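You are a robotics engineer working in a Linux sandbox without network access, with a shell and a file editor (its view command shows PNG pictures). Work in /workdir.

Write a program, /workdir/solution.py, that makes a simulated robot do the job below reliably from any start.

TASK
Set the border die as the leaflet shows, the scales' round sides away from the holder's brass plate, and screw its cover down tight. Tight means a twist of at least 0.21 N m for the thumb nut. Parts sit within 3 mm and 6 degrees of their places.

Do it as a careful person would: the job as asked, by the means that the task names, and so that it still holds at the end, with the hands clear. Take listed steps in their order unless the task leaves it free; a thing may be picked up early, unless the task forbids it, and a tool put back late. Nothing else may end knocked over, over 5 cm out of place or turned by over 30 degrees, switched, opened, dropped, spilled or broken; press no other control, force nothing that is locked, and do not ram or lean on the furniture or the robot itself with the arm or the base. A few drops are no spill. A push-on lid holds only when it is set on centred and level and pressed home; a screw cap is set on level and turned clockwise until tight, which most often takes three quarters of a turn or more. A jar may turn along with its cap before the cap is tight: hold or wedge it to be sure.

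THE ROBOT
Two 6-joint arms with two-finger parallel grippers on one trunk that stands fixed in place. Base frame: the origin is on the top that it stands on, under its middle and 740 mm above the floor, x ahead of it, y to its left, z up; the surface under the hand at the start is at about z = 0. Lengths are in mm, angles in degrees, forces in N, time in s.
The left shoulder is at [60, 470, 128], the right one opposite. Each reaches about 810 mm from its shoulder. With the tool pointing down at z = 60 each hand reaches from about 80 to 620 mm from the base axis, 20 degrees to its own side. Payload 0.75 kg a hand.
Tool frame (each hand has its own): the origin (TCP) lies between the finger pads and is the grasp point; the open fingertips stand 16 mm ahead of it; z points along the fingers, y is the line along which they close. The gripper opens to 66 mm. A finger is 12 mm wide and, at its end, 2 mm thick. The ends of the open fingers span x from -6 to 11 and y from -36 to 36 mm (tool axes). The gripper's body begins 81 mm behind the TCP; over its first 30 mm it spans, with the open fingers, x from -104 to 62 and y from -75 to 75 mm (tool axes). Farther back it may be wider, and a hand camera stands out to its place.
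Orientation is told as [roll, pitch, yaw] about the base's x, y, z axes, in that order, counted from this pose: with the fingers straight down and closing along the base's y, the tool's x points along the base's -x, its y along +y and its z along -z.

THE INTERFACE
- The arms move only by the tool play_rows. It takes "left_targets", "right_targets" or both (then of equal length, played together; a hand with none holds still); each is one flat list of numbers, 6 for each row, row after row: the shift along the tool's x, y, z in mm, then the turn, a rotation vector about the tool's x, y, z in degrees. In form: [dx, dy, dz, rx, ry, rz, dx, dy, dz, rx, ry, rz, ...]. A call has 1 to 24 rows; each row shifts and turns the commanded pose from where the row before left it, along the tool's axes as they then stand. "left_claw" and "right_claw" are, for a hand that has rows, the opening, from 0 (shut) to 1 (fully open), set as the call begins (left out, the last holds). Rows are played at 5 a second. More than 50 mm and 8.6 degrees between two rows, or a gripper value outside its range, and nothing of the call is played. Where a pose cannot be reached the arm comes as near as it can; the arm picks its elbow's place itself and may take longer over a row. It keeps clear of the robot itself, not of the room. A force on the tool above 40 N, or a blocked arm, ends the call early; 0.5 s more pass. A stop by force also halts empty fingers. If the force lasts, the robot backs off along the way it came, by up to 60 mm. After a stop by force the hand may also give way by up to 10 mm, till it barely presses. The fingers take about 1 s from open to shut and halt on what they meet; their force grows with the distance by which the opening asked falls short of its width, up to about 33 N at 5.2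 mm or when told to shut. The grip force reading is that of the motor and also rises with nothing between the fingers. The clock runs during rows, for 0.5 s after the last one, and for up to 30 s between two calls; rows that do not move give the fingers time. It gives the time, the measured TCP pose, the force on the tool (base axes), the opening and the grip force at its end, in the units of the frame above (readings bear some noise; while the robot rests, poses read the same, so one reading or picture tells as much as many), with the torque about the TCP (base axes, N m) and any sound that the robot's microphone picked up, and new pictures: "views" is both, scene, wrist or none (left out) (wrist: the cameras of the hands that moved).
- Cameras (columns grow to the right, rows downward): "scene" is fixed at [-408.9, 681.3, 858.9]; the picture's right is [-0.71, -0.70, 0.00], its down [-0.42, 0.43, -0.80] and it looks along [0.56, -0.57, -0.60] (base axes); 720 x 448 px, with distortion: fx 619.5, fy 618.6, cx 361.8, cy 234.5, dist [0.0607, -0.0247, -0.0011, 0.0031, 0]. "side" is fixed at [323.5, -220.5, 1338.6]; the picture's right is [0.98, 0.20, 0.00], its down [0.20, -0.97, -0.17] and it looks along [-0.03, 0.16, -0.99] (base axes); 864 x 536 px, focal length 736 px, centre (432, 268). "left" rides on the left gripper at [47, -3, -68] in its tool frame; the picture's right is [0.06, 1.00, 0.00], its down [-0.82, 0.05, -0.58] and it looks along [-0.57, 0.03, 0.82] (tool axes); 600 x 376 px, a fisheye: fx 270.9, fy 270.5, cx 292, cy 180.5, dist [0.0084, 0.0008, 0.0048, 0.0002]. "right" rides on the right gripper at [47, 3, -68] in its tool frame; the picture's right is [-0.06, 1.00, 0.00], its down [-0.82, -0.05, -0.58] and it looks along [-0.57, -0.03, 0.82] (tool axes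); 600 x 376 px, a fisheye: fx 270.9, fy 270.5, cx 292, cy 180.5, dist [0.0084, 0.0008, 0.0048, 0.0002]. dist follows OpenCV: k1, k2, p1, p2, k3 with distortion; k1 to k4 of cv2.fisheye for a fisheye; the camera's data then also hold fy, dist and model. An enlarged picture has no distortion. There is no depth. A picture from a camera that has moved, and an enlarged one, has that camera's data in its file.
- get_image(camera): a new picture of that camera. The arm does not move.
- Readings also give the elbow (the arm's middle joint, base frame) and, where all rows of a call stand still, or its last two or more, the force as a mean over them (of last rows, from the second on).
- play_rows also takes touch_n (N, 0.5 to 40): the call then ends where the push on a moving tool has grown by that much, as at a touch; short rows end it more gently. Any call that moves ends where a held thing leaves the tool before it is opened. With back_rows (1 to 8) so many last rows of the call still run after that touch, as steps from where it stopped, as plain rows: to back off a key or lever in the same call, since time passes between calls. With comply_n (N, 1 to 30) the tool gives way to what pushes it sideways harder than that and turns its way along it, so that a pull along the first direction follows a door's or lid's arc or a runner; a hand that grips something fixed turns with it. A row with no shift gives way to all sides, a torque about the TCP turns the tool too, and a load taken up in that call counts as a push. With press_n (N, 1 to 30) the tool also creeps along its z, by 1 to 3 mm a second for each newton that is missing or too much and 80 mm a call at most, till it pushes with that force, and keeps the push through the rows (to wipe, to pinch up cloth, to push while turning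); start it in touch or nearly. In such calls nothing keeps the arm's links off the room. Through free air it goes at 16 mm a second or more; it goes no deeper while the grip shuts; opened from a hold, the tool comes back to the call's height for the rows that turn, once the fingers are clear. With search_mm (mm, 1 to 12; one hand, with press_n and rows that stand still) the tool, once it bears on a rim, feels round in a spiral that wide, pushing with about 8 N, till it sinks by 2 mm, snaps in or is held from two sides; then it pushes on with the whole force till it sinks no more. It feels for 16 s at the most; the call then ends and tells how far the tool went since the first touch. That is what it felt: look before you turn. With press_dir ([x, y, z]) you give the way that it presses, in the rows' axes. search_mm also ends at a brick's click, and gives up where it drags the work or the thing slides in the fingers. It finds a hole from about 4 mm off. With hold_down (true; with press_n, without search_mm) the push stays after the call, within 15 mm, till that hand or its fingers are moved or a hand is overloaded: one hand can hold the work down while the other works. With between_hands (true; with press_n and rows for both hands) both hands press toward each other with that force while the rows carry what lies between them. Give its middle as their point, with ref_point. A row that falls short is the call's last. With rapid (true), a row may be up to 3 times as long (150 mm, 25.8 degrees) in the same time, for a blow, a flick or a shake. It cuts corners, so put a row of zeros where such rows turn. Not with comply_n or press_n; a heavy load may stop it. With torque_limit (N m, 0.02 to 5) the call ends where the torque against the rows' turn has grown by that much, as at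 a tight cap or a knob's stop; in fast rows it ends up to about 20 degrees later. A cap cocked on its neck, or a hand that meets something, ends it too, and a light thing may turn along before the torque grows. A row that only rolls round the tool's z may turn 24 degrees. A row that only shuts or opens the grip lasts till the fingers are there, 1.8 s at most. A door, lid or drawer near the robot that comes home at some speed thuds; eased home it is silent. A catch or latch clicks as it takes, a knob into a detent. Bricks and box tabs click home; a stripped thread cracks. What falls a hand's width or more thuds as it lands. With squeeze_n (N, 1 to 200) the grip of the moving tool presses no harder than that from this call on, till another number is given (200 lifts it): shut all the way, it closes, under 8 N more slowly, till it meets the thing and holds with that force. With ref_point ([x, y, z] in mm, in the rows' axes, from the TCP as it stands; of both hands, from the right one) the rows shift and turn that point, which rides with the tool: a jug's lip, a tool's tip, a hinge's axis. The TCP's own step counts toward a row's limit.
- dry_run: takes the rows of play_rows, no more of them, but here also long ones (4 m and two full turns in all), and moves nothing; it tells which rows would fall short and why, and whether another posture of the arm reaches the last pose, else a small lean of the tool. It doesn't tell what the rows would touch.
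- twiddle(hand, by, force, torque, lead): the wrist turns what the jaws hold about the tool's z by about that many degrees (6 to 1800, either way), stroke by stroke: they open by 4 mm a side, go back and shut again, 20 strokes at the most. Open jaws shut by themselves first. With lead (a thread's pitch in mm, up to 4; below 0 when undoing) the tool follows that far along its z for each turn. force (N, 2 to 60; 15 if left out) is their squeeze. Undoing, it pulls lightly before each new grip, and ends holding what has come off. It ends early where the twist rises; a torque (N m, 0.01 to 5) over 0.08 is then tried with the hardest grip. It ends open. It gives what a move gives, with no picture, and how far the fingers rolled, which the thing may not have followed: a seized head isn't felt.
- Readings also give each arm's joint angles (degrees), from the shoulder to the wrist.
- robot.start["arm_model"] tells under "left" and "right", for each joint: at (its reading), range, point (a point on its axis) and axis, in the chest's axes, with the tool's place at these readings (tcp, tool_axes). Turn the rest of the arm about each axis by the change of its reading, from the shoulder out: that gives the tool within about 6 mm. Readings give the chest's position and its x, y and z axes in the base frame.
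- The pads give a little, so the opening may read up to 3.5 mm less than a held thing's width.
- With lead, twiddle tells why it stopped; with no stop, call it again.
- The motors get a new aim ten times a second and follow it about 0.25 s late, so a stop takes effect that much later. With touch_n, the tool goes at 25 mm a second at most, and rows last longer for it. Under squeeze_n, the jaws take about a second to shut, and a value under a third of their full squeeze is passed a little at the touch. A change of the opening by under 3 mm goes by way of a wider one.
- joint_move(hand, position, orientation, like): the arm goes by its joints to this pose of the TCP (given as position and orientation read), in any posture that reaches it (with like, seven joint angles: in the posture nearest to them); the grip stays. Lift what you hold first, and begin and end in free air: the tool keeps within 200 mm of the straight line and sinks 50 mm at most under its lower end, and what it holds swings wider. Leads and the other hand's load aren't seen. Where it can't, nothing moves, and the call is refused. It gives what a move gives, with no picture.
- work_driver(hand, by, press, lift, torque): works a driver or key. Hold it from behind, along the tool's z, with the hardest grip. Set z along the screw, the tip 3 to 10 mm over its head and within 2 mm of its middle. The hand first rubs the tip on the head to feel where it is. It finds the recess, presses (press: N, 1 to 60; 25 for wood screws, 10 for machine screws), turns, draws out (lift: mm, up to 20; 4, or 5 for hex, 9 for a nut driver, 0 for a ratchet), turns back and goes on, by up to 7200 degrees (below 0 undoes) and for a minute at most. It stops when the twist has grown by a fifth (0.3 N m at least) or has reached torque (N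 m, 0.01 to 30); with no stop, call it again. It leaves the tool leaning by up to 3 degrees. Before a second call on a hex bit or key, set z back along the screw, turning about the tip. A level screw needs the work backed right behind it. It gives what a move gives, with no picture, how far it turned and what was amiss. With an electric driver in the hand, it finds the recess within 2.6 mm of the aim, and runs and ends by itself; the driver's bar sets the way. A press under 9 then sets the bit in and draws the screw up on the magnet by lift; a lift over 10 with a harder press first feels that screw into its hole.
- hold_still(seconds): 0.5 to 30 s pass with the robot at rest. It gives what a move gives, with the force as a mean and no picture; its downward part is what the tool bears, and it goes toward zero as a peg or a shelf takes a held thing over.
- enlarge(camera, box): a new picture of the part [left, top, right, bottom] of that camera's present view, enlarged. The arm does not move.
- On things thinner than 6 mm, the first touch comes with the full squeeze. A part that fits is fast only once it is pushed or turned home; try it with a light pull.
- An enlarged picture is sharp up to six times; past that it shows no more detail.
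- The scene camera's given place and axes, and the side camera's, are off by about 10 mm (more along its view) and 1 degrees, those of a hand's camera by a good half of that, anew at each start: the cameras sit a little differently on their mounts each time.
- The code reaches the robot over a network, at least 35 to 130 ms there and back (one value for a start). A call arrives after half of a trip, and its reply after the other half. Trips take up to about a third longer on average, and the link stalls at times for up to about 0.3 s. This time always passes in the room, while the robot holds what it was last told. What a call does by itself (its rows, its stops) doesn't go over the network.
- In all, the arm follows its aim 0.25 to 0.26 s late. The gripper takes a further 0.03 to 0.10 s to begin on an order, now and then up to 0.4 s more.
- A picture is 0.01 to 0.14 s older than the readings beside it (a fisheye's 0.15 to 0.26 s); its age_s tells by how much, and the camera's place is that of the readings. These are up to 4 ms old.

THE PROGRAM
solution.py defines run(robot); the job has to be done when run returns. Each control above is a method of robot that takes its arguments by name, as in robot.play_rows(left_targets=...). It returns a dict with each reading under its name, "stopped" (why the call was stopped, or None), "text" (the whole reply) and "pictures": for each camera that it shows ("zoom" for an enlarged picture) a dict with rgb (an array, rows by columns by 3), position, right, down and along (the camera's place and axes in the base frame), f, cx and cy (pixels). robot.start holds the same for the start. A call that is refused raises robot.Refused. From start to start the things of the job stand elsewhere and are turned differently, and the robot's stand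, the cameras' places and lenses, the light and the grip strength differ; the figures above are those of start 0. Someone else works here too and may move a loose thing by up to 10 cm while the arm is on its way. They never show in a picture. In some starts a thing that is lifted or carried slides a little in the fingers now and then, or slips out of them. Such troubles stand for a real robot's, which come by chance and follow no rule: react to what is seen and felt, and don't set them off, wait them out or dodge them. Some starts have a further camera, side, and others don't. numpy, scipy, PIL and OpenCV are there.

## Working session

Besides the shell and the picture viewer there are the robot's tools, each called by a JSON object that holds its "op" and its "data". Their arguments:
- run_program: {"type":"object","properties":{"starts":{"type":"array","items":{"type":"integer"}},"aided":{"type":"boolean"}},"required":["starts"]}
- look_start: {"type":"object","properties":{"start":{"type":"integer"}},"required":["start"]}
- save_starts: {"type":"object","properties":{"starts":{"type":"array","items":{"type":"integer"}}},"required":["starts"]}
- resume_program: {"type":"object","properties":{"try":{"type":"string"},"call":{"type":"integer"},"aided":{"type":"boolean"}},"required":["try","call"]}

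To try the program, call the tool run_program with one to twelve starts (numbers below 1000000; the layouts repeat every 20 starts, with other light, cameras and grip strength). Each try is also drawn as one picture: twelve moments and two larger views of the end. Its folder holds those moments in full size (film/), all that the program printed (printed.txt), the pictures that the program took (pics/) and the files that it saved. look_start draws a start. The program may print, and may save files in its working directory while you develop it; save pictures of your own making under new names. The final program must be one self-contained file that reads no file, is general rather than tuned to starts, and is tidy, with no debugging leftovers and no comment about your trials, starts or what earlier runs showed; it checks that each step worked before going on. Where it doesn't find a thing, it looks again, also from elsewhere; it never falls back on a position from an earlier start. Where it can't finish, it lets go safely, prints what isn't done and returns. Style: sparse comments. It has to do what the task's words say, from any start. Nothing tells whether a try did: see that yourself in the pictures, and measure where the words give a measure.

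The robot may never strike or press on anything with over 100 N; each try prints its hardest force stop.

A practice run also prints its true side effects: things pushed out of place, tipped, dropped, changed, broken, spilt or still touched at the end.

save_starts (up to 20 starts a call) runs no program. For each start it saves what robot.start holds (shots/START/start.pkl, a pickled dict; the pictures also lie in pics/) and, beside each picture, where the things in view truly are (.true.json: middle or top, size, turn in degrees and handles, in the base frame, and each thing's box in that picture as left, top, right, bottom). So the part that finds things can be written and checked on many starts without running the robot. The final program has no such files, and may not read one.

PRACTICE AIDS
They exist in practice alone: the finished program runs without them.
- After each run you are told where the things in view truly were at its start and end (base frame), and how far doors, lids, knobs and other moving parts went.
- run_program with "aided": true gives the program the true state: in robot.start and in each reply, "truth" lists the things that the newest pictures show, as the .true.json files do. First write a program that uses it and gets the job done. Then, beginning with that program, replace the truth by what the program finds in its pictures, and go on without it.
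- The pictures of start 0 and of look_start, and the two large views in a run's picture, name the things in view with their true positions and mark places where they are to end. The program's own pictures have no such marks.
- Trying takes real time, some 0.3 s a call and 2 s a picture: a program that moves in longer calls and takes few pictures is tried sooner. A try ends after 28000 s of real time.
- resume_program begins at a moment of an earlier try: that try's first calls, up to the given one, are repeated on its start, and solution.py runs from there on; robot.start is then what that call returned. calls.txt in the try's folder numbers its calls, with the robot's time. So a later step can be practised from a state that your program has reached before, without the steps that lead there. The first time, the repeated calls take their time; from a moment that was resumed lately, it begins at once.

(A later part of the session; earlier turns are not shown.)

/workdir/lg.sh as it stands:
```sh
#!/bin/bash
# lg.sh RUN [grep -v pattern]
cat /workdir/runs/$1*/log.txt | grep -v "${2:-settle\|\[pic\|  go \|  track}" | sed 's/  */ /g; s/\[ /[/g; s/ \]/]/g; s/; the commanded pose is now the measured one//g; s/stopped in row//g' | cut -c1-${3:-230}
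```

{"op": "run_program", "data": {"starts": [53,54,55,56,57,58,59,44,61,62,63,70], "aided": true}}

```text
start 53: the program ran to its end; ended at 1650 s after 723 calls; force stops 0; side effects: none; picture: runs/025_start53/film.png
truly, at the start (base frame, mm): red scale die middle [424.0, -237.0, 35.0], turned 39.0 degrees; blue ring die middle [436.0, 255.0, 35.0], turned -109.0 degrees; green star die middle [176.0, -142.0, 23.0], turned -7.0 degrees; yellow diamond die middle [206.0, 244.0, 35.0], turned -115.0 degrees; blue ring die middle [353.0, -31.0, 35.0], turned 103.0 degrees; red scale die middle [187.0, 33.0, 23.0], turned 4.0 degrees; slotted cover middle [402.0, 30.0, 25.0], turned -90.0 degrees; thumb nut middle [338.0, 214.0, 25.0], turned -11.0 degrees; thumb nut middle [233.0, -60.0, 25.0], turned 23.0 degrees; die holder middle [294.0, 30.0, 42.0], turned -90.0 degrees; cream work board middle [320.0, 30.0, 10.0], turned -90.0 degrees; tumbler middle [306.0, -332.0, 29.0], turned -90.0 degrees; border die leaflet middle [584.0, 21.0, 133.0], turned -87.0 degrees; tumbler middle [225.0, -332.0, 29.0], turned -90.0 degrees; tumbler middle [306.0, -413.0, 29.0], turned -90.0 degrees; tumbler middle [225.0, -413.0, 29.0], turned -90.0 degrees
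truly, at the end (base frame, mm): red scale die middle [295.0, -34.0, 45.0], turned -90.0 degrees; blue ring die middle [295.0, -9.0, 45.0], turned -90.0 degrees; green star die middle [295.0, 44.0, 45.0], turned 90.0 degrees; yellow diamond die middle [295.0, 17.0, 45.0], turned -90.0 degrees; blue ring die middle [295.0, 69.0, 45.0], turned 90.0 degrees; red scale die middle [295.0, 96.0, 45.0], turned -90.0 degrees; slotted cover middle [295.0, 30.0, 48.0], turned -90.0 degrees; thumb nut middle [295.0, 129.0, 66.0], turned -2.0 degrees; thumb nut middle [294.0, -67.0, 66.0], turned -130.0 degrees; tumbler middle [306.0, -413.0, 29.0], turned -90.0 degrees; tumbler middle [225.0, -413.0, 29.0], turned -90.0 degrees; tumbler middle [306.0, -494.0, 29.0], turned -90.0 degrees; tumbler middle [306.0, -332.0, 29.0], turned -90.0 degrees; tumbler middle [225.0, -494.0, 29.0], turned -90.0 degrees; tumbler middle [225.0, -332.0, 29.0], turned -90.0 degrees; shipping label middle [343.0, -620.0, 75.0], turned -90.0 degrees
The border die is set and both nuts are tight.

start 54: the program ran to its end; ended at 606 s after 266 calls; force stops 0; side effects: none; picture: runs/025_start54/film.png
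truly, at the start (base frame, mm): red scale die middle [355.0, 81.0, 35.0], turned 58.0 degrees; blue ring die middle [217.0, 191.0, 35.0], turned -64.0 degrees; green star die middle [461.0, -223.0, 23.0], turned 10.0 degrees; yellow diamond die middle [269.0, 242.0, 35.0], turned 99.0 degrees; blue ring die middle [351.0, 155.0, 35.0], turned 0.0 degrees; red scale die middle [486.0, 267.0, 10.0], turned 6.0 degrees; slotted cover middle [402.0, 30.0, 25.0], turned -90.0 degrees; thumb nut middle [302.0, 178.0, 25.0], turned 23.0 degrees; thumb nut middle [226.0, -179.0, 25.0], turned -166.0 degrees; die holder middle [294.0, 30.0, 42.0], turned -90.0 degrees; cream work board middle [320.0, 30.0, 10.0], turned -90.0 degrees; tumbler middle [306.0, -332.0, 29.0], turned -90.0 degrees; border die leaflet middle [565.0, 30.0, 133.0], turned -90.0 degrees; tumbler middle [225.0, -332.0, 29.0], turned -90.0 degrees; tumbler middle [306.0, -413.0, 29.0], turned -90.0 degrees; tumbler middle [225.0, -413.0, 29.0], turned -90.0 degrees
truly, at the end (base frame, mm): red scale die middle [295.0, 95.0, 45.0], turned -90.0 degrees; blue ring die middle [295.0, -9.0, 45.0], turned 0.0 degrees; green star die middle [295.0, 44.0, 45.0], turned 0.0 degrees; yellow diamond die middle [295.0, 17.0, 45.0], turned -180.0 degrees; blue ring die middle [295.0, 69.0, 45.0], turned 90.0 degrees; red scale die middle [486.0, 267.0, 10.0], turned 6.0 degrees; slotted cover middle [402.0, 30.0, 25.0], turned -90.0 degrees; thumb nut middle [302.0, 178.0, 25.0], turned 23.0 degrees; thumb nut middle [226.0, -179.0, 25.0], turned -166.0 degrees; tumbler middle [306.0, -413.0, 29.0], turned -90.0 degrees; tumbler middle [225.0, -413.0, 29.0], turned -90.0 degrees; tumbler middle [306.0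, -494.0, 29.0], turned -90.0 degrees; tumbler middle [306.0, -332.0, 29.0], turned -90.0 degrees; tumbler middle [225.0, -494.0, 29.0], turned -90.0 degrees; tumbler middle [225.0, -332.0, 29.0], turned -90.0 degrees; shipping label middle [343.0, -620.0, 75.0], turned -90.0 degrees
Stopped: no way was found to grip or set the red part. Not done: setting the dies, setting the cover, running the nuts down, tightening the nuts, the last check.

start 55: the program ran to its end; ended at 1154 s after 551 calls; force stops 0; side effects: none; picture: runs/025_start55/film.png
truly, at the start (base frame, mm): red scale die middle [330.0, -112.0, 35.0], turned -10.0 degrees; blue ring die middle [236.0, -127.0, 35.0], turned -168.0 degrees; green star die middle [153.0, -129.0, 23.0], turned -20.0 degrees; yellow diamond die middle [273.0, 260.0, 35.0], turned 18.0 degrees; blue ring die middle [172.0, -52.0, 23.0], turned 103.0 degrees; red scale die middle [235.0, 108.0, 35.0], turned 118.0 degrees; slotted cover middle [402.0, 30.0, 25.0], turned -90.0 degrees; thumb nut middle [166.0, 222.0, 13.0], turned -111.0 degrees; thumb nut middle [392.0, -127.0, 25.0], turned 52.0 degrees; die holder middle [294.0, 30.0, 42.0], turned -90.0 degrees; cream work board middle [320.0, 30.0, 10.0], turned -90.0 degrees; border die leaflet middle [573.0, -42.0, 133.0], turned -84.0 degrees; tumbler middle [306.0, -332.0, 29.0], turned -90.0 degrees; tumbler middle [225.0, -332.0, 29.0], turned -90.0 degrees; tumbler middle [306.0, -413.0, 29.0], turned -90.0 degrees; tumbler middle [225.0, -413.0, 29.0], turned -90.0 degrees
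truly, at the end (base frame, mm): red scale die middle [295.0, -34.0, 45.0], turned -90.0 degrees; blue ring die middle [295.0, -8.0, 45.0], turned 180.0 degrees; green star die middle [295.0, 44.0, 45.0], turned 0.0 degrees; yellow diamond die middle [295.0, 17.0, 45.0], turned 90.0 degrees; blue ring die middle [295.0, 69.0, 45.0], turned 180.0 degrees; red scale die middle [295.0, 95.0, 45.0], turned -90.0 degrees; slotted cover middle [296.0, 29.0, 48.0], turned 90.0 degrees; thumb nut middle [295.0, 128.0, 66.0], turned -89.0 degrees; thumb nut middle [295.0, -68.0, 66.0], turned -83.0 degrees; tumbler middle [306.0, -413.0, 29.0], turned -90.0 degrees; tumbler middle [306.0, -494.0, 29.0], turned -90.0 degrees; tumbler middle [225.0, -413.0, 29.0], turned -90.0 degrees; tumbler middle [306.0, -332.0, 29.0], turned -90.0 degrees; tumbler middle [225.0, -494.0, 29.0], turned -90.0 degrees; tumbler middle [225.0, -332.0, 29.0], turned -90.0 degrees; shipping label middle [343.0, -620.0, 75.0], turned -90.0 degrees
The border die is set and both nuts are tight.

start 56: the program ran to its end; ended at 1019 s after 475 calls; force stops 0; side effects: none; picture: runs/025_start56/film.png
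truly, at the start (base frame, mm): red scale die middle [413.0, -306.0, 23.0], turned 178.0 degrees; blue ring die middle [257.0, -112.0, 35.0], turned 166.0 degrees; green star die middle [168.0, -3.0, 23.0], turned 42.0 degrees; yellow diamond die middle [202.0, 202.0, 35.0], turned 171.0 degrees; blue ring die middle [240.0, 153.0, 35.0], turned 133.0 degrees; red scale die middle [410.0, 228.0, 35.0], turned -164.0 degrees; slotted cover middle [402.0, 30.0, 25.0], turned -90.0 degrees; thumb nut middle [339.0, 174.0, 25.0], turned 3.0 degrees; thumb nut middle [228.0, -186.0, 25.0], turned -23.0 degrees; tumbler middle [306.0, -332.0, 29.0], turned -90.0 degrees; die holder middle [294.0, 30.0, 42.0], turned -90.0 degrees; tumbler middle [306.0, -413.0, 29.0], turned -90.0 degrees; cream work board middle [320.0, 30.0, 10.0], turned -90.0 degrees; tumbler middle [225.0, -332.0, 29.0], turned -90.0 degrees; tumbler middle [225.0, -413.0, 29.0], turned -90.0 degrees; tumbler middle [306.0, -494.0, 29.0], turned -90.0 degrees
truly, at the end (base frame, mm): red scale die middle [294.0, -34.0, 45.0], turned -90.0 degrees; blue ring die middle [295.0, -8.0, 45.0], turned 180.0 degrees; green star die middle [295.0, 43.0, 45.0], turned 90.0 degrees; yellow diamond die middle [295.0, 18.0, 45.0], turned 180.0 degrees; blue ring die middle [295.0, 70.0, 45.0], turned -180.0 degrees; red scale die middle [295.0, 95.0, 45.0], turned -90.0 degrees; slotted cover middle [296.0, 30.0, 48.0], turned -90.0 degrees; thumb nut middle [295.0, 129.0, 66.0], turned 45.0 degrees; thumb nut middle [294.0, -67.0, 66.0], turned -156.0 degrees; tumbler middle [306.0, -413.0, 29.0], turned -90.0 degrees; tumbler middle [306.0, -494.0, 29.0], turned -90.0 degrees; tumbler middle [225.0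, -413.0, 29.0], turned -90.0 degrees; tumbler middle [306.0, -332.0, 29.0], turned -90.0 degrees; tumbler middle [225.0, -494.0, 29.0], turned -90.0 degrees; tumbler middle [225.0, -332.0, 29.0], turned -90.0 degrees; shipping label middle [343.0, -620.0, 75.0], turned -90.0 degrees
The border die is set and both nuts are tight.

start 57: the program ran to its end; ended at 1057 s after 508 calls; force stops 0; side effects: none; picture: runs/025_start57/film.png
truly, at the start (base frame, mm): red scale die middle [181.0, -136.0, 23.0], turned -87.0 degrees; blue ring die middle [241.0, 43.0, 35.0], turned -38.0 degrees; green star die middle [445.0, -341.0, 23.0], turned 123.0 degrees; yellow diamond die middle [230.0, 2.0, 35.0], turned 174.0 degrees; blue ring die middle [189.0, -51.0, 23.0], turned 0.0 degrees; red scale die middle [350.0, -94.0, 35.0], turned 97.0 degrees; slotted cover middle [402.0, -20.0, 25.0], turned -90.0 degrees; thumb nut middle [337.0, 196.0, 25.0], turned -39.0 degrees; thumb nut middle [424.0, -206.0, 25.0], turned -26.0 degrees; die holder middle [294.0, -20.0, 42.0], turned -90.0 degrees; cream work board middle [320.0, -20.0, 10.0], turned -90.0 degrees; tumbler middle [306.0, -382.0, 29.0], turned -90.0 degrees; border die leaflet middle [586.0, -60.0, 133.0], turned -95.0 degrees; tumbler middle [225.0, -382.0, 29.0], turned -90.0 degrees; tumbler middle [306.0, -463.0, 29.0], turned -90.0 degrees; tumbler middle [225.0, -463.0, 29.0], turned -90.0 degrees
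truly, at the end (base frame, mm): red scale die middle [295.0, -84.0, 45.0], turned -90.0 degrees; blue ring die middle [296.0, 19.0, 45.0], turned 0.0 degrees; green star die middle [296.0, -6.0, 45.0], turned 90.0 degrees; yellow diamond die middle [295.0, -32.0, 45.0], turned -180.0 degrees; blue ring die middle [295.0, -58.0, 45.0], turned 0.0 degrees; red scale die middle [296.0, 45.0, 45.0], turned -90.0 degrees; slotted cover middle [296.0, -19.0, 48.0], turned 90.0 degrees; thumb nut middle [295.0, 78.0, 66.0], turned 3.0 degrees; thumb nut middle [295.0, -118.0, 66.0], turned 171.0 degrees; tumbler middle [306.0, -382.0, 29.0], turned -90.0 degrees; tumbler middle [306.0, -463.0, 29.0], turned -90.0 degrees; tumbler middle [225.0, -382.0, 29.0], turned -90.0 degrees; tumbler middle [225.0, -463.0, 29.0], turned -90.0 degrees; tumbler middle [306.0, -544.0, 29.0], turned -90.0 degrees; unfinished tray middle [375.0, 475.0, 21.0], turned -150.0 degrees; tumbler middle [225.0, -544.0, 29.0], turned -90.0 degrees
The border die is set and both nuts are tight.

start 58: the program ran to its end; ended at 967 s after 456 calls; force stops 0; side effects: none; picture: runs/025_start58/film.png
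truly, at the start (base frame, mm): red scale die middle [153.0, 78.0, 23.0], turned -30.0 degrees; blue ring die middle [185.0, 189.0, 23.0], turned -134.0 degrees; green star die middle [240.0, 5.0, 35.0], turned -123.0 degrees; yellow diamond die middle [241.0, 54.0, 35.0], turned 138.0 degrees; blue ring die middle [360.0, -54.0, 35.0], turned -88.0 degrees; red scale die middle [421.0, 178.0, 35.0], turned -48.0 degrees; slotted cover middle [402.0, 30.0, 25.0], turned -90.0 degrees; thumb nut middle [182.0, 271.0, 13.0], turned 103.0 degrees; thumb nut middle [214.0, -91.0, 25.0], turned 147.0 degrees; die holder middle [294.0, 30.0, 42.0], turned -90.0 degrees; cream work board middle [320.0, 30.0, 10.0], turned -90.0 degrees; tumbler middle [306.0, -332.0, 29.0], turned -90.0 degrees; tumbler middle [225.0, -332.0, 29.0], turned -90.0 degrees; border die leaflet middle [576.0, 47.0, 133.0], turned -86.0 degrees; tumbler middle [306.0, -413.0, 29.0], turned -90.0 degrees; tumbler middle [225.0, -413.0, 29.0], turned -90.0 degrees
truly, at the end (base frame, mm): red scale die middle [296.0, 95.0, 45.0], turned -90.0 degrees; blue ring die middle [295.0, -9.0, 45.0], turned -90.0 degrees; green star die middle [295.0, 43.0, 45.0], turned -90.0 degrees; yellow diamond die middle [295.0, 18.0, 45.0], turned 180.0 degrees; blue ring die middle [296.0, 69.0, 45.0], turned -90.0 degrees; red scale die middle [295.0, -35.0, 45.0], turned -90.0 degrees; slotted cover middle [296.0, 30.0, 49.0], turned 90.0 degrees; thumb nut middle [295.0, 128.0, 66.0], turned -73.0 degrees; thumb nut middle [295.0, -68.0, 66.0], turned -25.0 degrees; tumbler middle [306.0, -413.0, 29.0], turned -90.0 degrees; tumbler middle [225.0, -413.0, 29.0], turned -90.0 degrees; tumbler middle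 [306.0, -494.0, 29.0], turned -90.0 degrees; tumbler middle [306.0, -332.0, 29.0], turned -90.0 degrees; tumbler middle [225.0, -494.0, 29.0], turned -90.0 degrees; tumbler middle [225.0, -332.0, 29.0], turned -90.0 degrees; shipping label middle [343.0, -620.0, 75.0], turned -90.0 degrees
The border die is set and both nuts are tight.

start 59: the program ran to its end; ended at 1046 s after 518 calls; force stops 0; side effects: none; picture: runs/025_start59/film.png
truly, at the start (base frame, mm): red scale die middle [225.0, -220.0, 35.0], turned 42.0 degrees; blue ring die middle [174.0, 139.0, 23.0], turned 57.0 degrees; green star die middle [223.0, -35.0, 35.0], turned -112.0 degrees; yellow diamond die middle [297.0, 191.0, 35.0], turned 55.0 degrees; blue ring die middle [449.0, -261.0, 23.0], turned -161.0 degrees; red scale die middle [229.0, 273.0, 35.0], turned 24.0 degrees; slotted cover middle [402.0, 30.0, 25.0], turned -90.0 degrees; thumb nut middle [379.0, 181.0, 25.0], turned 65.0 degrees; thumb nut middle [316.0, -201.0, 25.0], turned 62.0 degrees; die holder middle [294.0, 30.0, 42.0], turned -90.0 degrees; cream work board middle [320.0, 30.0, 10.0], turned -90.0 degrees; tumbler middle [306.0, -332.0, 29.0], turned -90.0 degrees; tumbler middle [225.0, -332.0, 29.0], turned -90.0 degrees; tumbler middle [306.0, -413.0, 29.0], turned -90.0 degrees; border die leaflet middle [584.0, 74.0, 133.0], turned -93.0 degrees; tumbler middle [225.0, -413.0, 29.0], turned -90.0 degrees
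truly, at the end (base frame, mm): red scale die middle [295.0, -34.0, 45.0], turned -90.0 degrees; blue ring die middle [295.0, 69.0, 45.0], turned 90.0 degrees; green star die middle [295.0, 43.0, 45.0], turned -90.0 degrees; yellow diamond die middle [295.0, 17.0, 45.0], turned 90.0 degrees; blue ring die middle [295.0, -8.0, 45.0], turned -90.0 degrees; red scale die middle [296.0, 95.0, 45.0], turned -90.0 degrees; slotted cover middle [296.0, 30.0, 48.0], turned -90.0 degrees; thumb nut middle [296.0, 129.0, 66.0], turned 66.0 degrees; thumb nut middle [295.0, -67.0, 66.0], turned -98.0 degrees; tumbler middle [306.0, -413.0, 29.0], turned -90.0 degrees; tumbler middle [306.0, -494.0, 29.0], turned -90.0 degrees; tumbler middle [225.0, -413.0, 29.0], turned -90.0 degrees; tumbler middle [306.0, -332.0, 29.0], turned -90.0 degrees; tumbler middle [225.0, -494.0, 29.0], turned -90.0 degrees; tumbler middle [225.0, -332.0, 29.0], turned -90.0 degrees; shipping label middle [343.0, -620.0, 75.0], turned -90.0 degrees
The border die is set and both nuts are tight.

start 44: the program ran to its end; ended at 1056 s after 486 calls; force stops 0; side effects: none; picture: runs/025_start44/film.png
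truly, at the start (base frame, mm): red scale die middle [211.0, -77.0, 35.0], turned 126.0 degrees; blue ring die middle [351.0, 136.0, 35.0], turned -7.0 degrees; green star die middle [436.0, -185.0, 35.0], turned 121.0 degrees; yellow diamond die middle [214.0, 217.0, 35.0], turned 103.0 degrees; blue ring die middle [328.0, -188.0, 35.0], turned 164.0 degrees; red scale die middle [241.0, 171.0, 35.0], turned 68.0 degrees; slotted cover middle [402.0, 30.0, 25.0], turned -90.0 degrees; thumb nut middle [355.0, 210.0, 25.0], turned -145.0 degrees; thumb nut middle [454.0, -258.0, 13.0], turned 102.0 degrees; die holder middle [294.0, 30.0, 42.0], turned -90.0 degrees; cream work board middle [320.0, 30.0, 10.0], turned -90.0 degrees; tumbler middle [306.0, -332.0, 29.0], turned -90.0 degrees; tumbler middle [306.0, -413.0, 29.0], turned -90.0 degrees; border die leaflet middle [575.0, 73.0, 133.0], turned -93.0 degrees; tumbler middle [225.0, -332.0, 29.0], turned -90.0 degrees; tumbler middle [306.0, -494.0, 29.0], turned -90.0 degrees
truly, at the end (base frame, mm): red scale die middle [295.0, -33.0, 45.0], turned -90.0 degrees; blue ring die middle [296.0, 71.0, 45.0], turned 0.0 degrees; green star die middle [295.0, 45.0, 45.0], turned 180.0 degrees; yellow diamond die middle [295.0, 19.0, 45.0], turned 179.0 degrees; blue ring die middle [295.0, -7.0, 45.0], turned 180.0 degrees; red scale die middle [296.0, 96.0, 45.0], turned -90.0 degrees; slotted cover middle [296.0, 31.0, 48.0], turned -90.0 degrees; thumb nut middle [296.0, 130.0, 66.0], turned -84.0 degrees; thumb nut middle [295.0, -66.0, 66.0], turned 0.0 degrees; tumbler middle [306.0, -413.0, 29.0], turned -90.0 degrees; tumbler middle [225.0, -413.0, 29.0], turned -90.0 degrees; tumbler middle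 [306.0, -494.0, 29.0], turned -90.0 degrees; tumbler middle [306.0, -332.0, 29.0], turned -90.0 degrees; tumbler middle [225.0, -494.0, 29.0], turned -90.0 degrees; tumbler middle [225.0, -332.0, 29.0], turned -90.0 degrees; shipping label middle [343.0, -620.0, 75.0], turned -90.0 degrees
The border die is set and both nuts are tight.

start 61: the program ran to its end; ended at 1521 s after 598 calls; force stops 9, the hardest at 46 N; side effects: none; picture: runs/025_start61/film.png
truly, at the start (base frame, mm): red scale die middle [409.0, -186.0, 35.0], turned -35.0 degrees; blue ring die middle [235.0, 105.0, 35.0], turned -129.0 degrees; green star die middle [462.0, -138.0, 17.0], turned -4.0 degrees; yellow diamond die middle [356.0, -45.0, 35.0], turned -68.0 degrees; blue ring die middle [167.0, -68.0, 10.0], turned -91.0 degrees; red scale die middle [317.0, 274.0, 35.0], turned 48.0 degrees; slotted cover middle [402.0, 30.0, 25.0], turned -90.0 degrees; thumb nut middle [416.0, 234.0, 25.0], turned -164.0 degrees; thumb nut middle [230.0, -88.0, 25.0], turned 70.0 degrees; die holder middle [294.0, 30.0, 42.0], turned -90.0 degrees; tumbler middle [306.0, -332.0, 29.0], turned -90.0 degrees; cream work board middle [320.0, 30.0, 10.0], turned -90.0 degrees; tumbler middle [225.0, -332.0, 29.0], turned -90.0 degrees; tumbler middle [306.0, -413.0, 29.0], turned -90.0 degrees; tumbler middle [225.0, -413.0, 29.0], turned -90.0 degrees; border die leaflet middle [589.0, -4.0, 133.0], turned -95.0 degrees
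truly, at the end (base frame, mm): red scale die middle [409.0, -185.0, 35.0], turned -35.0 degrees; blue ring die middle [295.0, 70.0, 45.0], turned -90.0 degrees; green star die middle [295.0, 44.0, 45.0], turned -90.0 degrees; yellow diamond die middle [295.0, 18.0, 45.0], turned 0.0 degrees; blue ring die middle [239.0, -112.0, 34.0], turned 105.0 degrees; red scale die middle [295.0, 96.0, 45.0], turned -90.0 degrees; slotted cover middle [402.0, 31.0, 25.0], turned -90.0 degrees; thumb nut middle [416.0, 235.0, 25.0], turned -164.0 degrees; thumb nut middle [232.0, -84.0, 25.0], turned 69.0 degrees; tumbler middle [306.0, -413.0, 29.0], turned -90.0 degrees; tumbler middle [225.0, -413.0, 29.0], turned -90.0 degrees; tumbler middle [306.0, -494.0, 29.0], turned -90.0 degrees; tumbler middle [306.0, -332.0, 29.0], turned -90.0 degrees; tumbler middle [225.0, -494.0, 29.0], turned -90.0 degrees; tumbler middle [225.0, -332.0, 29.0], turned -90.0 degrees; shipping label middle [343.0, -620.0, 75.0], turned -90.0 degrees
Stopped: no blue part was found. Not done: setting the dies, setting the cover, running the nuts down, tightening the nuts, the last check.

start 62: the program ran to its end; ended at 1472 s after 644 calls; force stops 0; side effects: none; picture: runs/025_start62/film.png
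truly, at the start (base frame, mm): red scale die middle [183.0, 46.0, 23.0], turned -75.0 degrees; blue ring die middle [156.0, -149.0, 10.0], turned -108.0 degrees; green star die middle [314.0, -374.0, 23.0], turned -146.0 degrees; yellow diamond die middle [214.0, 126.0, 35.0], turned 70.0 degrees; blue ring die middle [295.0, -290.0, 35.0], turned -44.0 degrees; red scale die middle [439.0, 107.0, 35.0], turned 71.0 degrees; slotted cover middle [402.0, -70.0, 25.0], turned -90.0 degrees; thumb nut middle [323.0, 104.0, 25.0], turned 125.0 degrees; thumb nut middle [186.0, -296.0, 14.0], turned 7.0 degrees; tumbler middle [306.0, -432.0, 29.0], turned -90.0 degrees; unfinished tray middle [375.0, 425.0, 21.0], turned -150.0 degrees; tumbler middle [306.0, -513.0, 29.0], turned -90.0 degrees; tumbler middle [225.0, -432.0, 29.0], turned -90.0 degrees; tumbler middle [306.0, -594.0, 29.0], turned -90.0 degrees; tumbler middle [225.0, -513.0, 29.0], turned -90.0 degrees; tumbler middle [225.0, -594.0, 29.0], turned -90.0 degrees
truly, at the end (base frame, mm): red scale die middle [296.0, -4.0, 45.0], turned -90.0 degrees; blue ring die middle [296.0, -30.0, 45.0], turned -90.0 degrees; green star die middle [295.0, -56.0, 45.0], turned -90.0 degrees; yellow diamond die middle [295.0, -82.0, 45.0], turned 90.0 degrees; blue ring die middle [295.0, -108.0, 45.0], turned 0.0 degrees; red scale die middle [295.0, -134.0, 45.0], turned -90.0 degrees; slotted cover middle [296.0, -69.0, 49.0], turned -90.0 degrees; thumb nut middle [295.0, 29.0, 66.0], turned -115.0 degrees; thumb nut middle [295.0, -167.0, 66.0], turned -95.0 degrees; tumbler middle [306.0, -432.0, 29.0], turned -90.0 degrees; tumbler middle [225.0, -432.0, 29.0], turned -90.0 degrees; tumbler middle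 [306.0, -513.0, 29.0], turned -90.0 degrees; tumbler middle [225.0, -513.0, 29.0], turned -90.0 degrees; unfinished tray middle [375.0, 425.0, 21.0], turned -150.0 degrees; tumbler middle [306.0, -594.0, 29.0], turned -90.0 degrees; tumbler middle [225.0, -594.0, 29.0], turned -90.0 degrees
The border die is set and both nuts are tight.

start 63: the program ran to its end; ended at 1478 s after 734 calls; force stops 0; side effects: none; picture: runs/025_start63/film.png
truly, at the start (base frame, mm): red scale die middle [240.0, 91.0, 35.0], turned 53.0 degrees; blue ring die middle [314.0, 256.0, 35.0], turned 58.0 degrees; green star die middle [172.0, -134.0, 23.0], turned 166.0 degrees; yellow diamond die middle [240.0, -6.0, 35.0], turned 19.0 degrees; blue ring die middle [149.0, -57.0, 10.0], turned 12.0 degrees; red scale die middle [412.0, 194.0, 35.0], turned -12.0 degrees; slotted cover middle [402.0, 30.0, 25.0], turned -90.0 degrees; thumb nut middle [182.0, 228.0, 13.0], turned -168.0 degrees; thumb nut middle [247.0, -238.0, 25.0], turned 123.0 degrees; die holder middle [294.0, 30.0, 42.0], turned -90.0 degrees; cream work board middle [320.0, 30.0, 10.0], turned -90.0 degrees; border die leaflet middle [576.0, -49.0, 133.0], turned -88.0 degrees; tumbler middle [306.0, -332.0, 29.0], turned -90.0 degrees; tumbler middle [225.0, -332.0, 29.0], turned -90.0 degrees; tumbler middle [306.0, -413.0, 29.0], turned -90.0 degrees; tumbler middle [225.0, -413.0, 29.0], turned -90.0 degrees
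truly, at the end (base frame, mm): red scale die middle [296.0, 96.0, 45.0], turned -90.0 degrees; blue ring die middle [296.0, 71.0, 45.0], turned 90.0 degrees; green star die middle [296.0, 45.0, 45.0], turned 179.0 degrees; yellow diamond die middle [295.0, 18.0, 45.0], turned 89.0 degrees; blue ring die middle [295.0, -7.0, 45.0], turned -1.0 degrees; red scale die middle [295.0, -33.0, 45.0], turned -91.0 degrees; slotted cover middle [296.0, 31.0, 49.0], turned 89.0 degrees; thumb nut middle [296.0, 130.0, 66.0], turned 11.0 degrees; thumb nut middle [295.0, -66.0, 66.0], turned 159.0 degrees; tumbler middle [306.0, -413.0, 29.0], turned -90.0 degrees; tumbler middle [225.0, -413.0, 29.0], turned -90.0 degrees; tumbler middle [306.0, -494.0, 29.0], turned -90.0 degrees; tumbler middle [306.0, -332.0, 29.0], turned -90.0 degrees; tumbler middle [225.0, -494.0, 29.0], turned -90.0 degrees; tumbler middle [225.0, -332.0, 29.0], turned -90.0 degrees; shipping label middle [343.0, -620.0, 75.0], turned -90.0 degrees
The border die is set and both nuts are tight.

start 70: the program ran to its end; ended at 1128 s after 535 calls; force stops 0; side effects: none; picture: runs/025_start70/film.png
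truly, at the start (base frame, mm): red scale die middle [474.0, -268.0, 23.0], turned 18.0 degrees; blue ring die middle [296.0, 219.0, 35.0], turned -45.0 degrees; green star die middle [380.0, -293.0, 10.0], turned 83.0 degrees; yellow diamond die middle [205.0, 49.0, 35.0], turned -167.0 degrees; blue ring die middle [307.0, -163.0, 35.0], turned -43.0 degrees; red scale die middle [181.0, 192.0, 23.0], turned 151.0 degrees; slotted cover middle [402.0, 30.0, 25.0], turned -90.0 degrees; thumb nut middle [168.0, 244.0, 13.0], turned 156.0 degrees; thumb nut middle [181.0, -70.0, 13.0], turned -89.0 degrees; die holder middle [294.0, 30.0, 42.0], turned -90.0 degrees; cream work board middle [320.0, 30.0, 10.0], turned -90.0 degrees; tumbler middle [306.0, -413.0, 29.0], turned -90.0 degrees; tumbler middle [306.0, -332.0, 29.0], turned -90.0 degrees; tumbler middle [306.0, -494.0, 29.0], turned -90.0 degrees; border die leaflet middle [569.0, 55.0, 133.0], turned -93.0 degrees; shipping label middle [343.0, -620.0, 75.0], turned -90.0 degrees
truly, at the end (base frame, mm): red scale die middle [296.0, -34.0, 45.0], turned -90.0 degrees; blue ring die middle [296.0, 69.0, 45.0], turned 0.0 degrees; green star die middle [296.0, 44.0, 45.0], turned 180.0 degrees; yellow diamond die middle [296.0, 18.0, 45.0], turned -90.0 degrees; blue ring die middle [296.0, -8.0, 45.0], turned 0.0 degrees; red scale die middle [296.0, 95.0, 45.0], turned -90.0 degrees; slotted cover middle [297.0, 30.0, 48.0], turned -90.0 degrees; thumb nut middle [296.0, 129.0, 66.0], turned -175.0 degrees; thumb nut middle [295.0, -67.0, 66.0], turned 141.0 degrees; tumbler middle [306.0, -413.0, 29.0], turned -90.0 degrees; tumbler middle [225.0, -413.0, 29.0], turned -90.0 degrees; tumbler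 middle [306.0, -494.0, 29.0], turned -90.0 degrees; tumbler middle [306.0, -332.0, 29.0], turned -90.0 degrees; tumbler middle [225.0, -494.0, 29.0], turned -90.0 degrees; tumbler middle [225.0, -332.0, 29.0], turned -90.0 degrees; shipping label middle [343.0, -620.0, 75.0], turned -90.0 degrees
The border die is set and both nuts are tight.
```

```bash
cd /workdir; grep 'TROUBLE\|DOUBT\|missing\|stopped' runs/025*/log.txt | sed 's/runs.025_start//; s/.log.txt//; s/; the commanded pose is now the measured one//' | grep -v 'torque\|touch' | cut -c1-200; ./lg.sh 025_start54 | head -30
```

```text
44:  [198 stopped: stopped in row 12 (left hand): the force on the tool changed by as much as was asked; the commanded pose now lies on the row's line, as far along as the tool got]
53:TROUBLE a pose is out of reach
53:TROUBLE the nut part was not gripped squarely
53:  [333 stopped: stopped in row 4 (left hand): the force on the tool changed by as much as was asked; the commanded pose now lies on the row's line, as far along as the tool got]
53:TROUBLE the fingers met something on the way to a part
53:  [364 stopped: stopped in row 3 (left hand): the force on the tool changed by as much as was asked; the commanded pose now lies on the row's line, as far along as the tool got]
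53:TROUBLE the fingers met something on the way to a part
53:  [390 stopped: stopped in row 4 (left hand): the force on the tool changed by as much as was asked; the commanded pose now lies on the row's line, as far along as the tool got]
53:TROUBLE the fingers met something on the way to a part
54:TROUBLE no way was found to grip or set the red part
54:TROUBLE no way was found to grip or set the red part
54:TROUBLE no way was found to grip or set the red part
54:TROUBLE no way was found to grip or set the red part
54:TROUBLE no way was found to grip or set the red part
54:TROUBLE no way was found to grip or set the red part
55:  [82 stopped: stopped in row 12 (left hand): the force on the tool changed by as much as was asked; the commanded pose now lies on the row's line, as far along as the tool got]
55:  [157 stopped: stopped in row 11 (right hand): the held thing left the tool]
55:TROUBLE a part slipped out of the fingers
55:  [263 stopped: stopped in row 9 (left hand): the held thing left the tool]
55:TROUBLE a part slipped out of the fingers
57:  [85 stopped: stopped in row 12 (right hand): the force on the tool changed by as much as was asked; the commanded pose now lies on the row's line, as far along as the tool got]
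57:  [134 stopped: stopped in row 12 (right hand): the force on the tool changed by as much as was asked; the commanded pose now lies on the row's line, as far along as the tool got]
57:  [159 stopped: stopped in row 9 (right hand): the held thing left the tool]
57:TROUBLE a part slipped out of the fingers
57:  [227 stopped: stopped in row 12 (right hand): the force on the tool changed by as much as was asked; the commanded pose now lies on the row's line, as far along as the tool got]
58:  [85 stopped: stopped in row 7 (left hand): the force on the tool changed by as much as was asked; the commanded pose now lies on the row's line, as far along as the tool got]
61:  [117 stopped: stopped in row 4 (right hand): the force on the tool passed its limit at 40 N (the readings are from after the stop)]
61:  [120 stopped: stopped in row 4 (right hand): the force on the tool passed its limit at 40 N (the readings are from after the stop)]
61:  [122 stopped: stopped in row 10 (right hand): the force on the tool passed its limit at 41 N (the readings are from after the stop)]
61:  [212 stopped: stopped in row 5 (right hand): the force on the tool passed its limit at 40 N (the readings are from after the stop)]
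61:  [216 stopped: stopped in row 5 (right hand): the force on the tool passed its limit at 46 N (the readings are from after the stop)]
61:  [241 stopped: stopped in row 4 (right hand): the force on the tool passed its limit at 42 N (the readings are from after the stop)]
61:  [243 stopped: stopped in row 5 (right hand): the force on the tool passed its limit at 41 N (the readings are from after the stop)]
61:  [245 stopped: stopped in row 5 (right hand): the force on the tool passed its limit at 41 N (the readings are from after the stop)]
61:  [247 stopped: stopped in row 6 (right hand): the force on the tool passed its limit at 42 N (the readings are from after the stop)]
61:TROUBLE no way was found to grip or set the blue part
61:missing ['blue']
61:missing ['blue']
61:TROUBLE the blue part is not where it was
61:missing ['blue']
61:missing ['blue']
61:missing ['blue']
61:TROUBLE the blue part is not where it was
61:missing ['blue']
61:missing ['blue']
61:missing ['blue']
61:TROUBLE the blue part is not where it was
61:missing ['blue']
61:missing ['blue']
61:missing ['blue']
61:TROUBLE the blue part is not where it was
61:missing ['blue']
61:missing ['blue']
61:missing ['blue']
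61:TROUBLE no blue part was found
62:  [161 stopped: stopped in row 6 (right hand): the force on the tool changed by as much as was asked; the commanded pose now lies on the row's line, as far along as the tool got]
62:TROUBLE the fingers met something on the way to a part
62:TROUBLE a pose is out of reach
62:  [207 stopped: stopped in row 9 (left hand): the held thing left the tool]
62:TROUBLE a part slipped out of the fingers
62:  [284 stopped: stopped in row 12 (left hand): the force on the tool changed by as much as was asked; the commanded pose now lies on the row's line, as far along as the tool got]
63:TROUBLE the holder was not found
63:TROUBLE the holder was not found
63:  [332 stopped: stopped in row 12 (left hand): the force on the tool changed by as much as was asked; the commanded pose now lies on the row's line, as far along as the tool got]
friction left [[0.32 -0.06 -0.12 0.19 0.21 0.41]
 [-0.15 -0.53 -1. -0.13 -0.01 -0.24]
 [0.18 -0.29 0. 0.29 -0.02 0.19]
 [-0.3 -0.76 -0.86 0.09 -0.37 -0.26]] [-0.01 0.41 0.5 -0.11 0.05 -0.02] [0.26 0.41 0.39 0.12 0.16 0.25]
friction right [[0.44 0.04 -0.33 0.14 0.22 0.22]
 [-0.57 -0.82 -0.94 0.1 -0.24 -0.34]
 [0.5 -0.07 -0.04 0.07 0.16 0.27]
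 [-0.31 -0.81 -0.91 -0.02 -0.25 -0.09]] [-0.01 0.41 0.55 -0.08 0.03 -0.02] [0.4 0.52 0.35 0.1 0.21 0.22]
mount left 0.99 [38.76 2.35 -62.3]
 search holder 0.96
mount right 0.99 [41.94 13.23 -65.33]
 search holder 0.95
calibrated [array([0.6 , 0.03, -0.2 , -1.19, 0.13, -2.22]), array([1.49, 0.44, -0.42, -3.33, -0.41, -2.86])] [293.9 30.24 12.13]
 holder [-0.11 0.39 0.36 0.04 -0.11 -0.08]
board [436. -246. 436. 308. 204. 308. 204. -246.]
leaflet 472.0 0.0 [-185.86 245.86]
found cover 0.92 [401.4 31.23 23.63] 3.96 0.25
found red 1.01 [354.46 80.34 35.88] 0.0 146.86
found red 0.96 [486.43 266.4 7.93] 90.27 96.05
found blue 1.0 [351.61 155.53 36.44] 0.0 -1.73
found blue 0.99 [216.85 192.3 35.91] 0.0 24.2
found green 0.98 [461.54 -222.11 22.8] 0.0 8.53
found yellow 1.0 [267.55 243.37 34.95] 0.0 9.01
found tumbler 0.8 [226.31 -415.16 26.59] 0.0 -0.1
found tumbler 0.71 [303.2 -327.5 30.16] 0.0 -0.62
found nut 0.9 [226.46 -179.18 24.9] 0.0 0.0
found nut 0.87 [300.61 177.42 25.18] 0.0 0.0
== checkpoint finding_the_parts 58 cpu 22.06
plan red left 1.2 0 True [293.57 95.63 22.49] 0.0
 look red 1.0 [-0.43 0.74 -0.78] 0.0 146.33
```

```bash
cd /workdir; ./lg.sh 025_start61 'settle\|\[pic\|  track\|found\|  go ' | sed -n 8,140p
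```

```text
 [-0.14 -0.91 -0.97 -0.16 -0.26 -0.04]] [-0.04 0.46 0.51 -0.03 0.1 -0.08] [0.27 0.52 0.39 0.1 0.21 0.19]
mount left 0.99 [51.61 -2.91 -75.22]
 search holder 0.89
mount right 0.96 [46.39 5.53 -73.47]
 search holder 0.94
calibrated [array([0.01, -0.18, 0.03, 0.13, -0.22, -0.14]), array([0.05, -0.3 , 0.18, 0.07, -0.26, 0.51])] [295.36 29.79 12.06]
 holder [-0.22 0.74 0.3 0.09 -0.13 -0.08]
board [438. -246. 438. 306. 204. 306. 204. -246.]
leaflet 497.58 5.48 [-116.84 220.84]
== checkpoint finding_the_parts 58 cpu 21.45
plan red left 1.2 0 True [295.46 95.52 22.35] 0.0
 look red 0.97 [0.02 -0.59 0.23] 0.0 137.28
plan red left 0.0 0 True [295.46 95.52 22.35] 0.0
 held 0.89 2 [0.25 -0.48 -0.17 -0.41 0.99 -0.25] [3.84 -1.07 19.88]
 grip 15.4 24.1
 held 0.88 2 [-0.51 -0.07 0.6 0.52 1.06 0.04] [3.19 -0.19 20.55]
 held 0.88 2 [-0.24 0.13 0.44 -0.46 0.27 0.16] [3. 0.02 20.98]
 holder [0.11 -0.83 -0.15 -0.09 0.01 0.12]
 depth [2.54 -1.23 -5.74 0.35 0. 0.28] [-1.2, 3.1, -1.0]
 depth [-0.76 0.47 -3.34 -0.65 -0.48 0.36] [4.7, -7.3, -0.3]
 depth [-0.16 0.07 -3.81 -0.67 -0.23 0.09] [-1.0, 1.6, -2.3]
 depth [0.06 0.19 -0.95 -0.18 0.07 0.04] [0.0, 0.2, 4.3]
 holder [-0.34 -0.08 -0.12 -0.03 0.37 0.09]
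SITS red 0.95 [0.23 -0.08 -0.54 -0.31 0.44 0.45] 0.84
== checkpoint die0 81 cpu 23.27
plan blue left 1.2 0 True [294.96 68.61 22.08] 0.0
 look blue 0.99 [-0.42 -0.38 0.78] 0.0 49.63
plan blue left 0.0 0 True [294.96 68.61 22.08] 0.0
 held 0.82 2 [-0.29 0.24 -0.63 0.66 -0.07 -0.64] [3.76 0.2 19.73]
 grip 15.4 24.3
 held 0.86 2 [-0.05 -0.03 0.12 0.21 -0.07 -0.08] [3.32 -0.03 19.86]
 held 0.8 2 [0.89 0. -1.13 -0.02 -0.08 0.03] [4.2 -0.02 18.73]
 holder [0.57 0.24 -0.13 -0.08 -0.01 -0.11]
 depth [-3.49 -4.11 -2.86 -0.37 0.3 0.21] [-2.1, 2.5, -0.7]
 depth [-0.45 0.5 -2.53 -0.65 0.91 0.23] [4.3, -6.6, -1.7]
 depth [-1.14 0.17 -1.65 -0.46 0.78 -0.04] [-1.6, 2.5, -1.7]
 depth [-1.12 0.42 1.53 -0.28 0.38 -0.04] [-1.8, 3.6, 3.5]
 holder [-0.53 0.09 0.14 -0.18 0.09 0.08]
SITS blue 0.95 [-0.04 -0.15 0.11 -0.3 0.31 0.27] 0.85
== checkpoint die1 101 cpu 25.4
plan green right 25.23 90 False [235. -90. 21.75] 90.0
 look green 0.9 [0.43 1.45 1.78] 72.31 88.32
plan green right 24.04 90 False [235. -90. 21.75] 90.0
 held 0.82 2 [0.57 -0.04 -0.6 -0.8 0.1 -0.84] [-8.62 0.72 11.83]
 grip 15.4 24.3
 held 0.82 2 [0.25 0.09 0.05 -0.15 0.03 -0.31] [-8.04 0.1 11.88]
 held 0.85 2 [-0.03 -0.03 -0.38 0.04 -0.87 0.61] [-8.08 -0.04 11.35]
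 [117 stopped:  4 (right hand): the force on the tool passed its limit at 40 N (the readings are from after the stop)]
 [120 stopped:  4 (right hand): the force on the tool passed its limit at 40 N (the readings are from after the stop)]
 [122 stopped:  10 (right hand): the force on the tool passed its limit at 41 N (the readings are from after the stop)]
 down [-3.44 26.18 -8.49 2.89 -0.26 -1.14]
plan green right 13.65 45 False [160. 0. 0.] 0.0
 look green 0.87 [2.42 2.36 0.46] 89.5 -44.88
plan green right 13.83 45 False [160. 0. 0.] 0.0
 look green 0.84 [-0.05 0.08 -0.84] 89.08 -44.57
plan green right 12.56 45 False [160. 0. 0.] 0.0
 held 0.88 2 [0.03 0.01 -1.11 0.13 0.49 -0.15] [12.82 0.31 19.02]
 grip 15.4 24.5
 held 0.89 2 [0.17 0.07 -0.02 0.05 1.13 -0.16] [13.03 0.04 18.82]
 held 0.82 2 [0.44 -0.02 -0.32 -0.01 -1.22 0.14] [13.3 0.05 18.73]
 down [-1.46 -1.62 0.08 -0.43 0.45 0.06]
plan green left 1.24 0 True [294.97 42.94 22.09] 0.0
 look green 0.95 [0.03 1.35 0.05] 0.0 30.07
plan green left 0.04 0 True [294.97 42.94 22.09] 0.0
 held 0.91 2 [-0.09 -0.22 -0.26 -0.17 1.09 0.05] [2.96 -0.81 19.47]
 grip 15.4 23.6
 held 0.86 2 [-1.22 -0.02 1.67 -0.02 0.94 -0.01] [1.53 -0.05 21.23]
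 held 0.91 2 [-0.58 0.2 1.08 -0.35 1.12 0.03] [1.16 0.21 22.31]
 holder [0.38 0.02 -0.23 -0.13 -0.01 -0.11]
 depth [-3.21 6.28 -3.12 0.49 0.09 -0.07] [2.5, -3.8, -1.0]
 depth [0.76 -0.46 -3.54 0.78 0.39 -0.02] [2.4, -4.3, -2.9]
 depth [0.46 -0.44 -2.26 0.36 0.17 -0.07] [-2.6, 4.2, -2.6]
 depth [-0.08 -0.39 -1.44 -0.03 -0.13 -0.04] [-3.2, 7.0, -1.9]
 holder [-0.5 0.15 -0.03 -0.12 0.16 0.03]
SITS green 0.96 [-0.41 0.07 0.22 0.13 0.01 0.4] 0.85
== checkpoint die2 173 cpu 46.97
plan yellow right 1.2 0 True [294.79 17.11 21.83] 0.0
 look yellow 0.98 [0.37 -0.34 0.82] 0.0 22.32
plan yellow right 0.0 0 True [294.79 17.11 21.83] 0.0
 held 0.85 2 [0.8 0.24 -1.09 0.52 -0.22 0.49] [3.24 -0.34 18.07]
 grip 15.4 24.3
 held 0.88 2 [-0.86 -0.05 1.48 0.09 0.72 0.13] [3.76 -0.04 19.61]
 held 0.91 2 [0.22 0.18 -0.59 -0.39 -0.16 0.04] [3.96 0.21 19.02]
 holder [0.19 -0.22 -0.36 -0.23 0.04 -0.05]
 depth [3.08 -3.23 -4.04 -0.06 -0.04 -0.06] [-1.1, -2.3, -0.5]
 depth [-0.83 0.43 -4.94 -0.55 -0.63 -0.18] [4.5, 9.9, 0.1]
 depth [-0.35 0.26 -2.37 -0.16 -0.6 -0.02] [-2.8, -5.9, -2.6]
 depth [-0.21 -0.03 1.22 -0.16 -0.03 0.19] [-2.7, -6.0, 1.3]
 holder [0.05 0.19 0.33 -0.24 0.03 -0.03]
SITS yellow 0.97 [0.01 -0.17 0.3 -0.14 0.32 0.1] 0.85
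== checkpoint die3 194 cpu 48.19
plan blue right 24.45 90 False [235. -90. 21.75] 90.0
 look blue 0.94 [0.57 -0.46 -1.27] 89.81 -89.97
plan blue right 23.24 90 False [235. -90. 21.75] 90.0
 held 0.74 17 [0.79 0.06 -2. 0.12 -0.9 0.2] [-8.34 -0.18 9.8]
 held 0.77 17 [0.02 -0.02 -0.37 -0.81 -1.79 -0.12] [-9.04 0.52 11.78]
 grip 15.4 24.0
 held 0.77 17 [-0.46 0.08 1.39 0.08 -2.73 -0.24] [-9.54 0.13 12.74]
 held 0.67 17 [0.15 0.06 -0.73 0.02 0.57 -0.05] [-9.38 0.21 12.13]
 [212 stopped:  5 (right hand): the force on the tool passed its limit at 40 N (the readings are from after the stop)]
 [216 stopped:  5 (right hand): the force on the tool passed its limit at 46 N (the readings are from after the stop)]
 down [-3.68 19.5 -1.31 1.06 0.44 -0.64]
plan blue right 13.81 45 False [160. 0. 0.] 0.0
 look blue 0.92 [11.76 -34.97 -18.27] 91.58 -134.72
plan blue right 24.75 105 False [235. -90. 21.75] 90.0
 look blue 0.96 [-0.55 1.77 1.26] 89.96 -134.84
plan blue right 23.63 105 False [235. -90. 21.75] 90.0
 held 0.87 2 [1.09 -0.15 -2.43 0.75 -0.1 0.01] [-7.06 1.36 5.97]
 held 0.88 2 [0.23 -0.06 -0.17 0.49 -0.71 -0.] [-8.09 1.5 8.01]
 grip 15.4 23.6
 held 0.85 2 [-0. 0.03 -0.34 0.59 -0.47 -0.35] [-8.15 0.18 7.87]
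 held 0.82 17 [-0.64 -0.07 -1.13 -0.16 -6.51 0.34] [-8.37 0.04 5.61]
 [241 stopped:  4 (right hand): the force on the tool passed its limit at 42 N (the readings are from after the stop)]
 [243 stopped:  5 (right hand): the force on the tool passed its limit at 41 N (the readings are from after the stop)]
 [245 stopped:  5 (right hand): the force on the tool passed its limit at 41 N (the readings are from after the stop)]
 [247 stopped:  6 (right hand): the force on the tool passed its limit at 42 N (the readings are from after the stop)]
 down [4.33 31.36 -2.65 1.9 0.13 1.45]
plan blue right 13.76 45 False [160. 0. 0.] 0.0
 look blue 0.62 [14.11 8.07 -33.42] 93.16 -85.17
 holder [0.04 1.61 0.21 -0.18 0.44 -0.08]
missing ['blue']
 holder [0.18 -0.99 -0.19 -0.06 0.4 0.15]
missing ['blue']
 holder [-0. 0.01 -0.03 -0.06 0.4 -0.]
plan blue right 13.87 45 False [370. -30. 12.] 0.0
TROUBLE the blue part is not where it was
 holder [-0.44 0.85 0.03 -0.12 0.51 -0.1]
missing ['blue']
 holder [0.34 -0.93 -0.18 -0.08 0.46 0.19]
missing ['blue']
 holder [0. 0. -0.03 -0.08 0.46 -0.]
missing ['blue']
plan blue right 18.62 45 False [370. -30. 12.] 0.0
```

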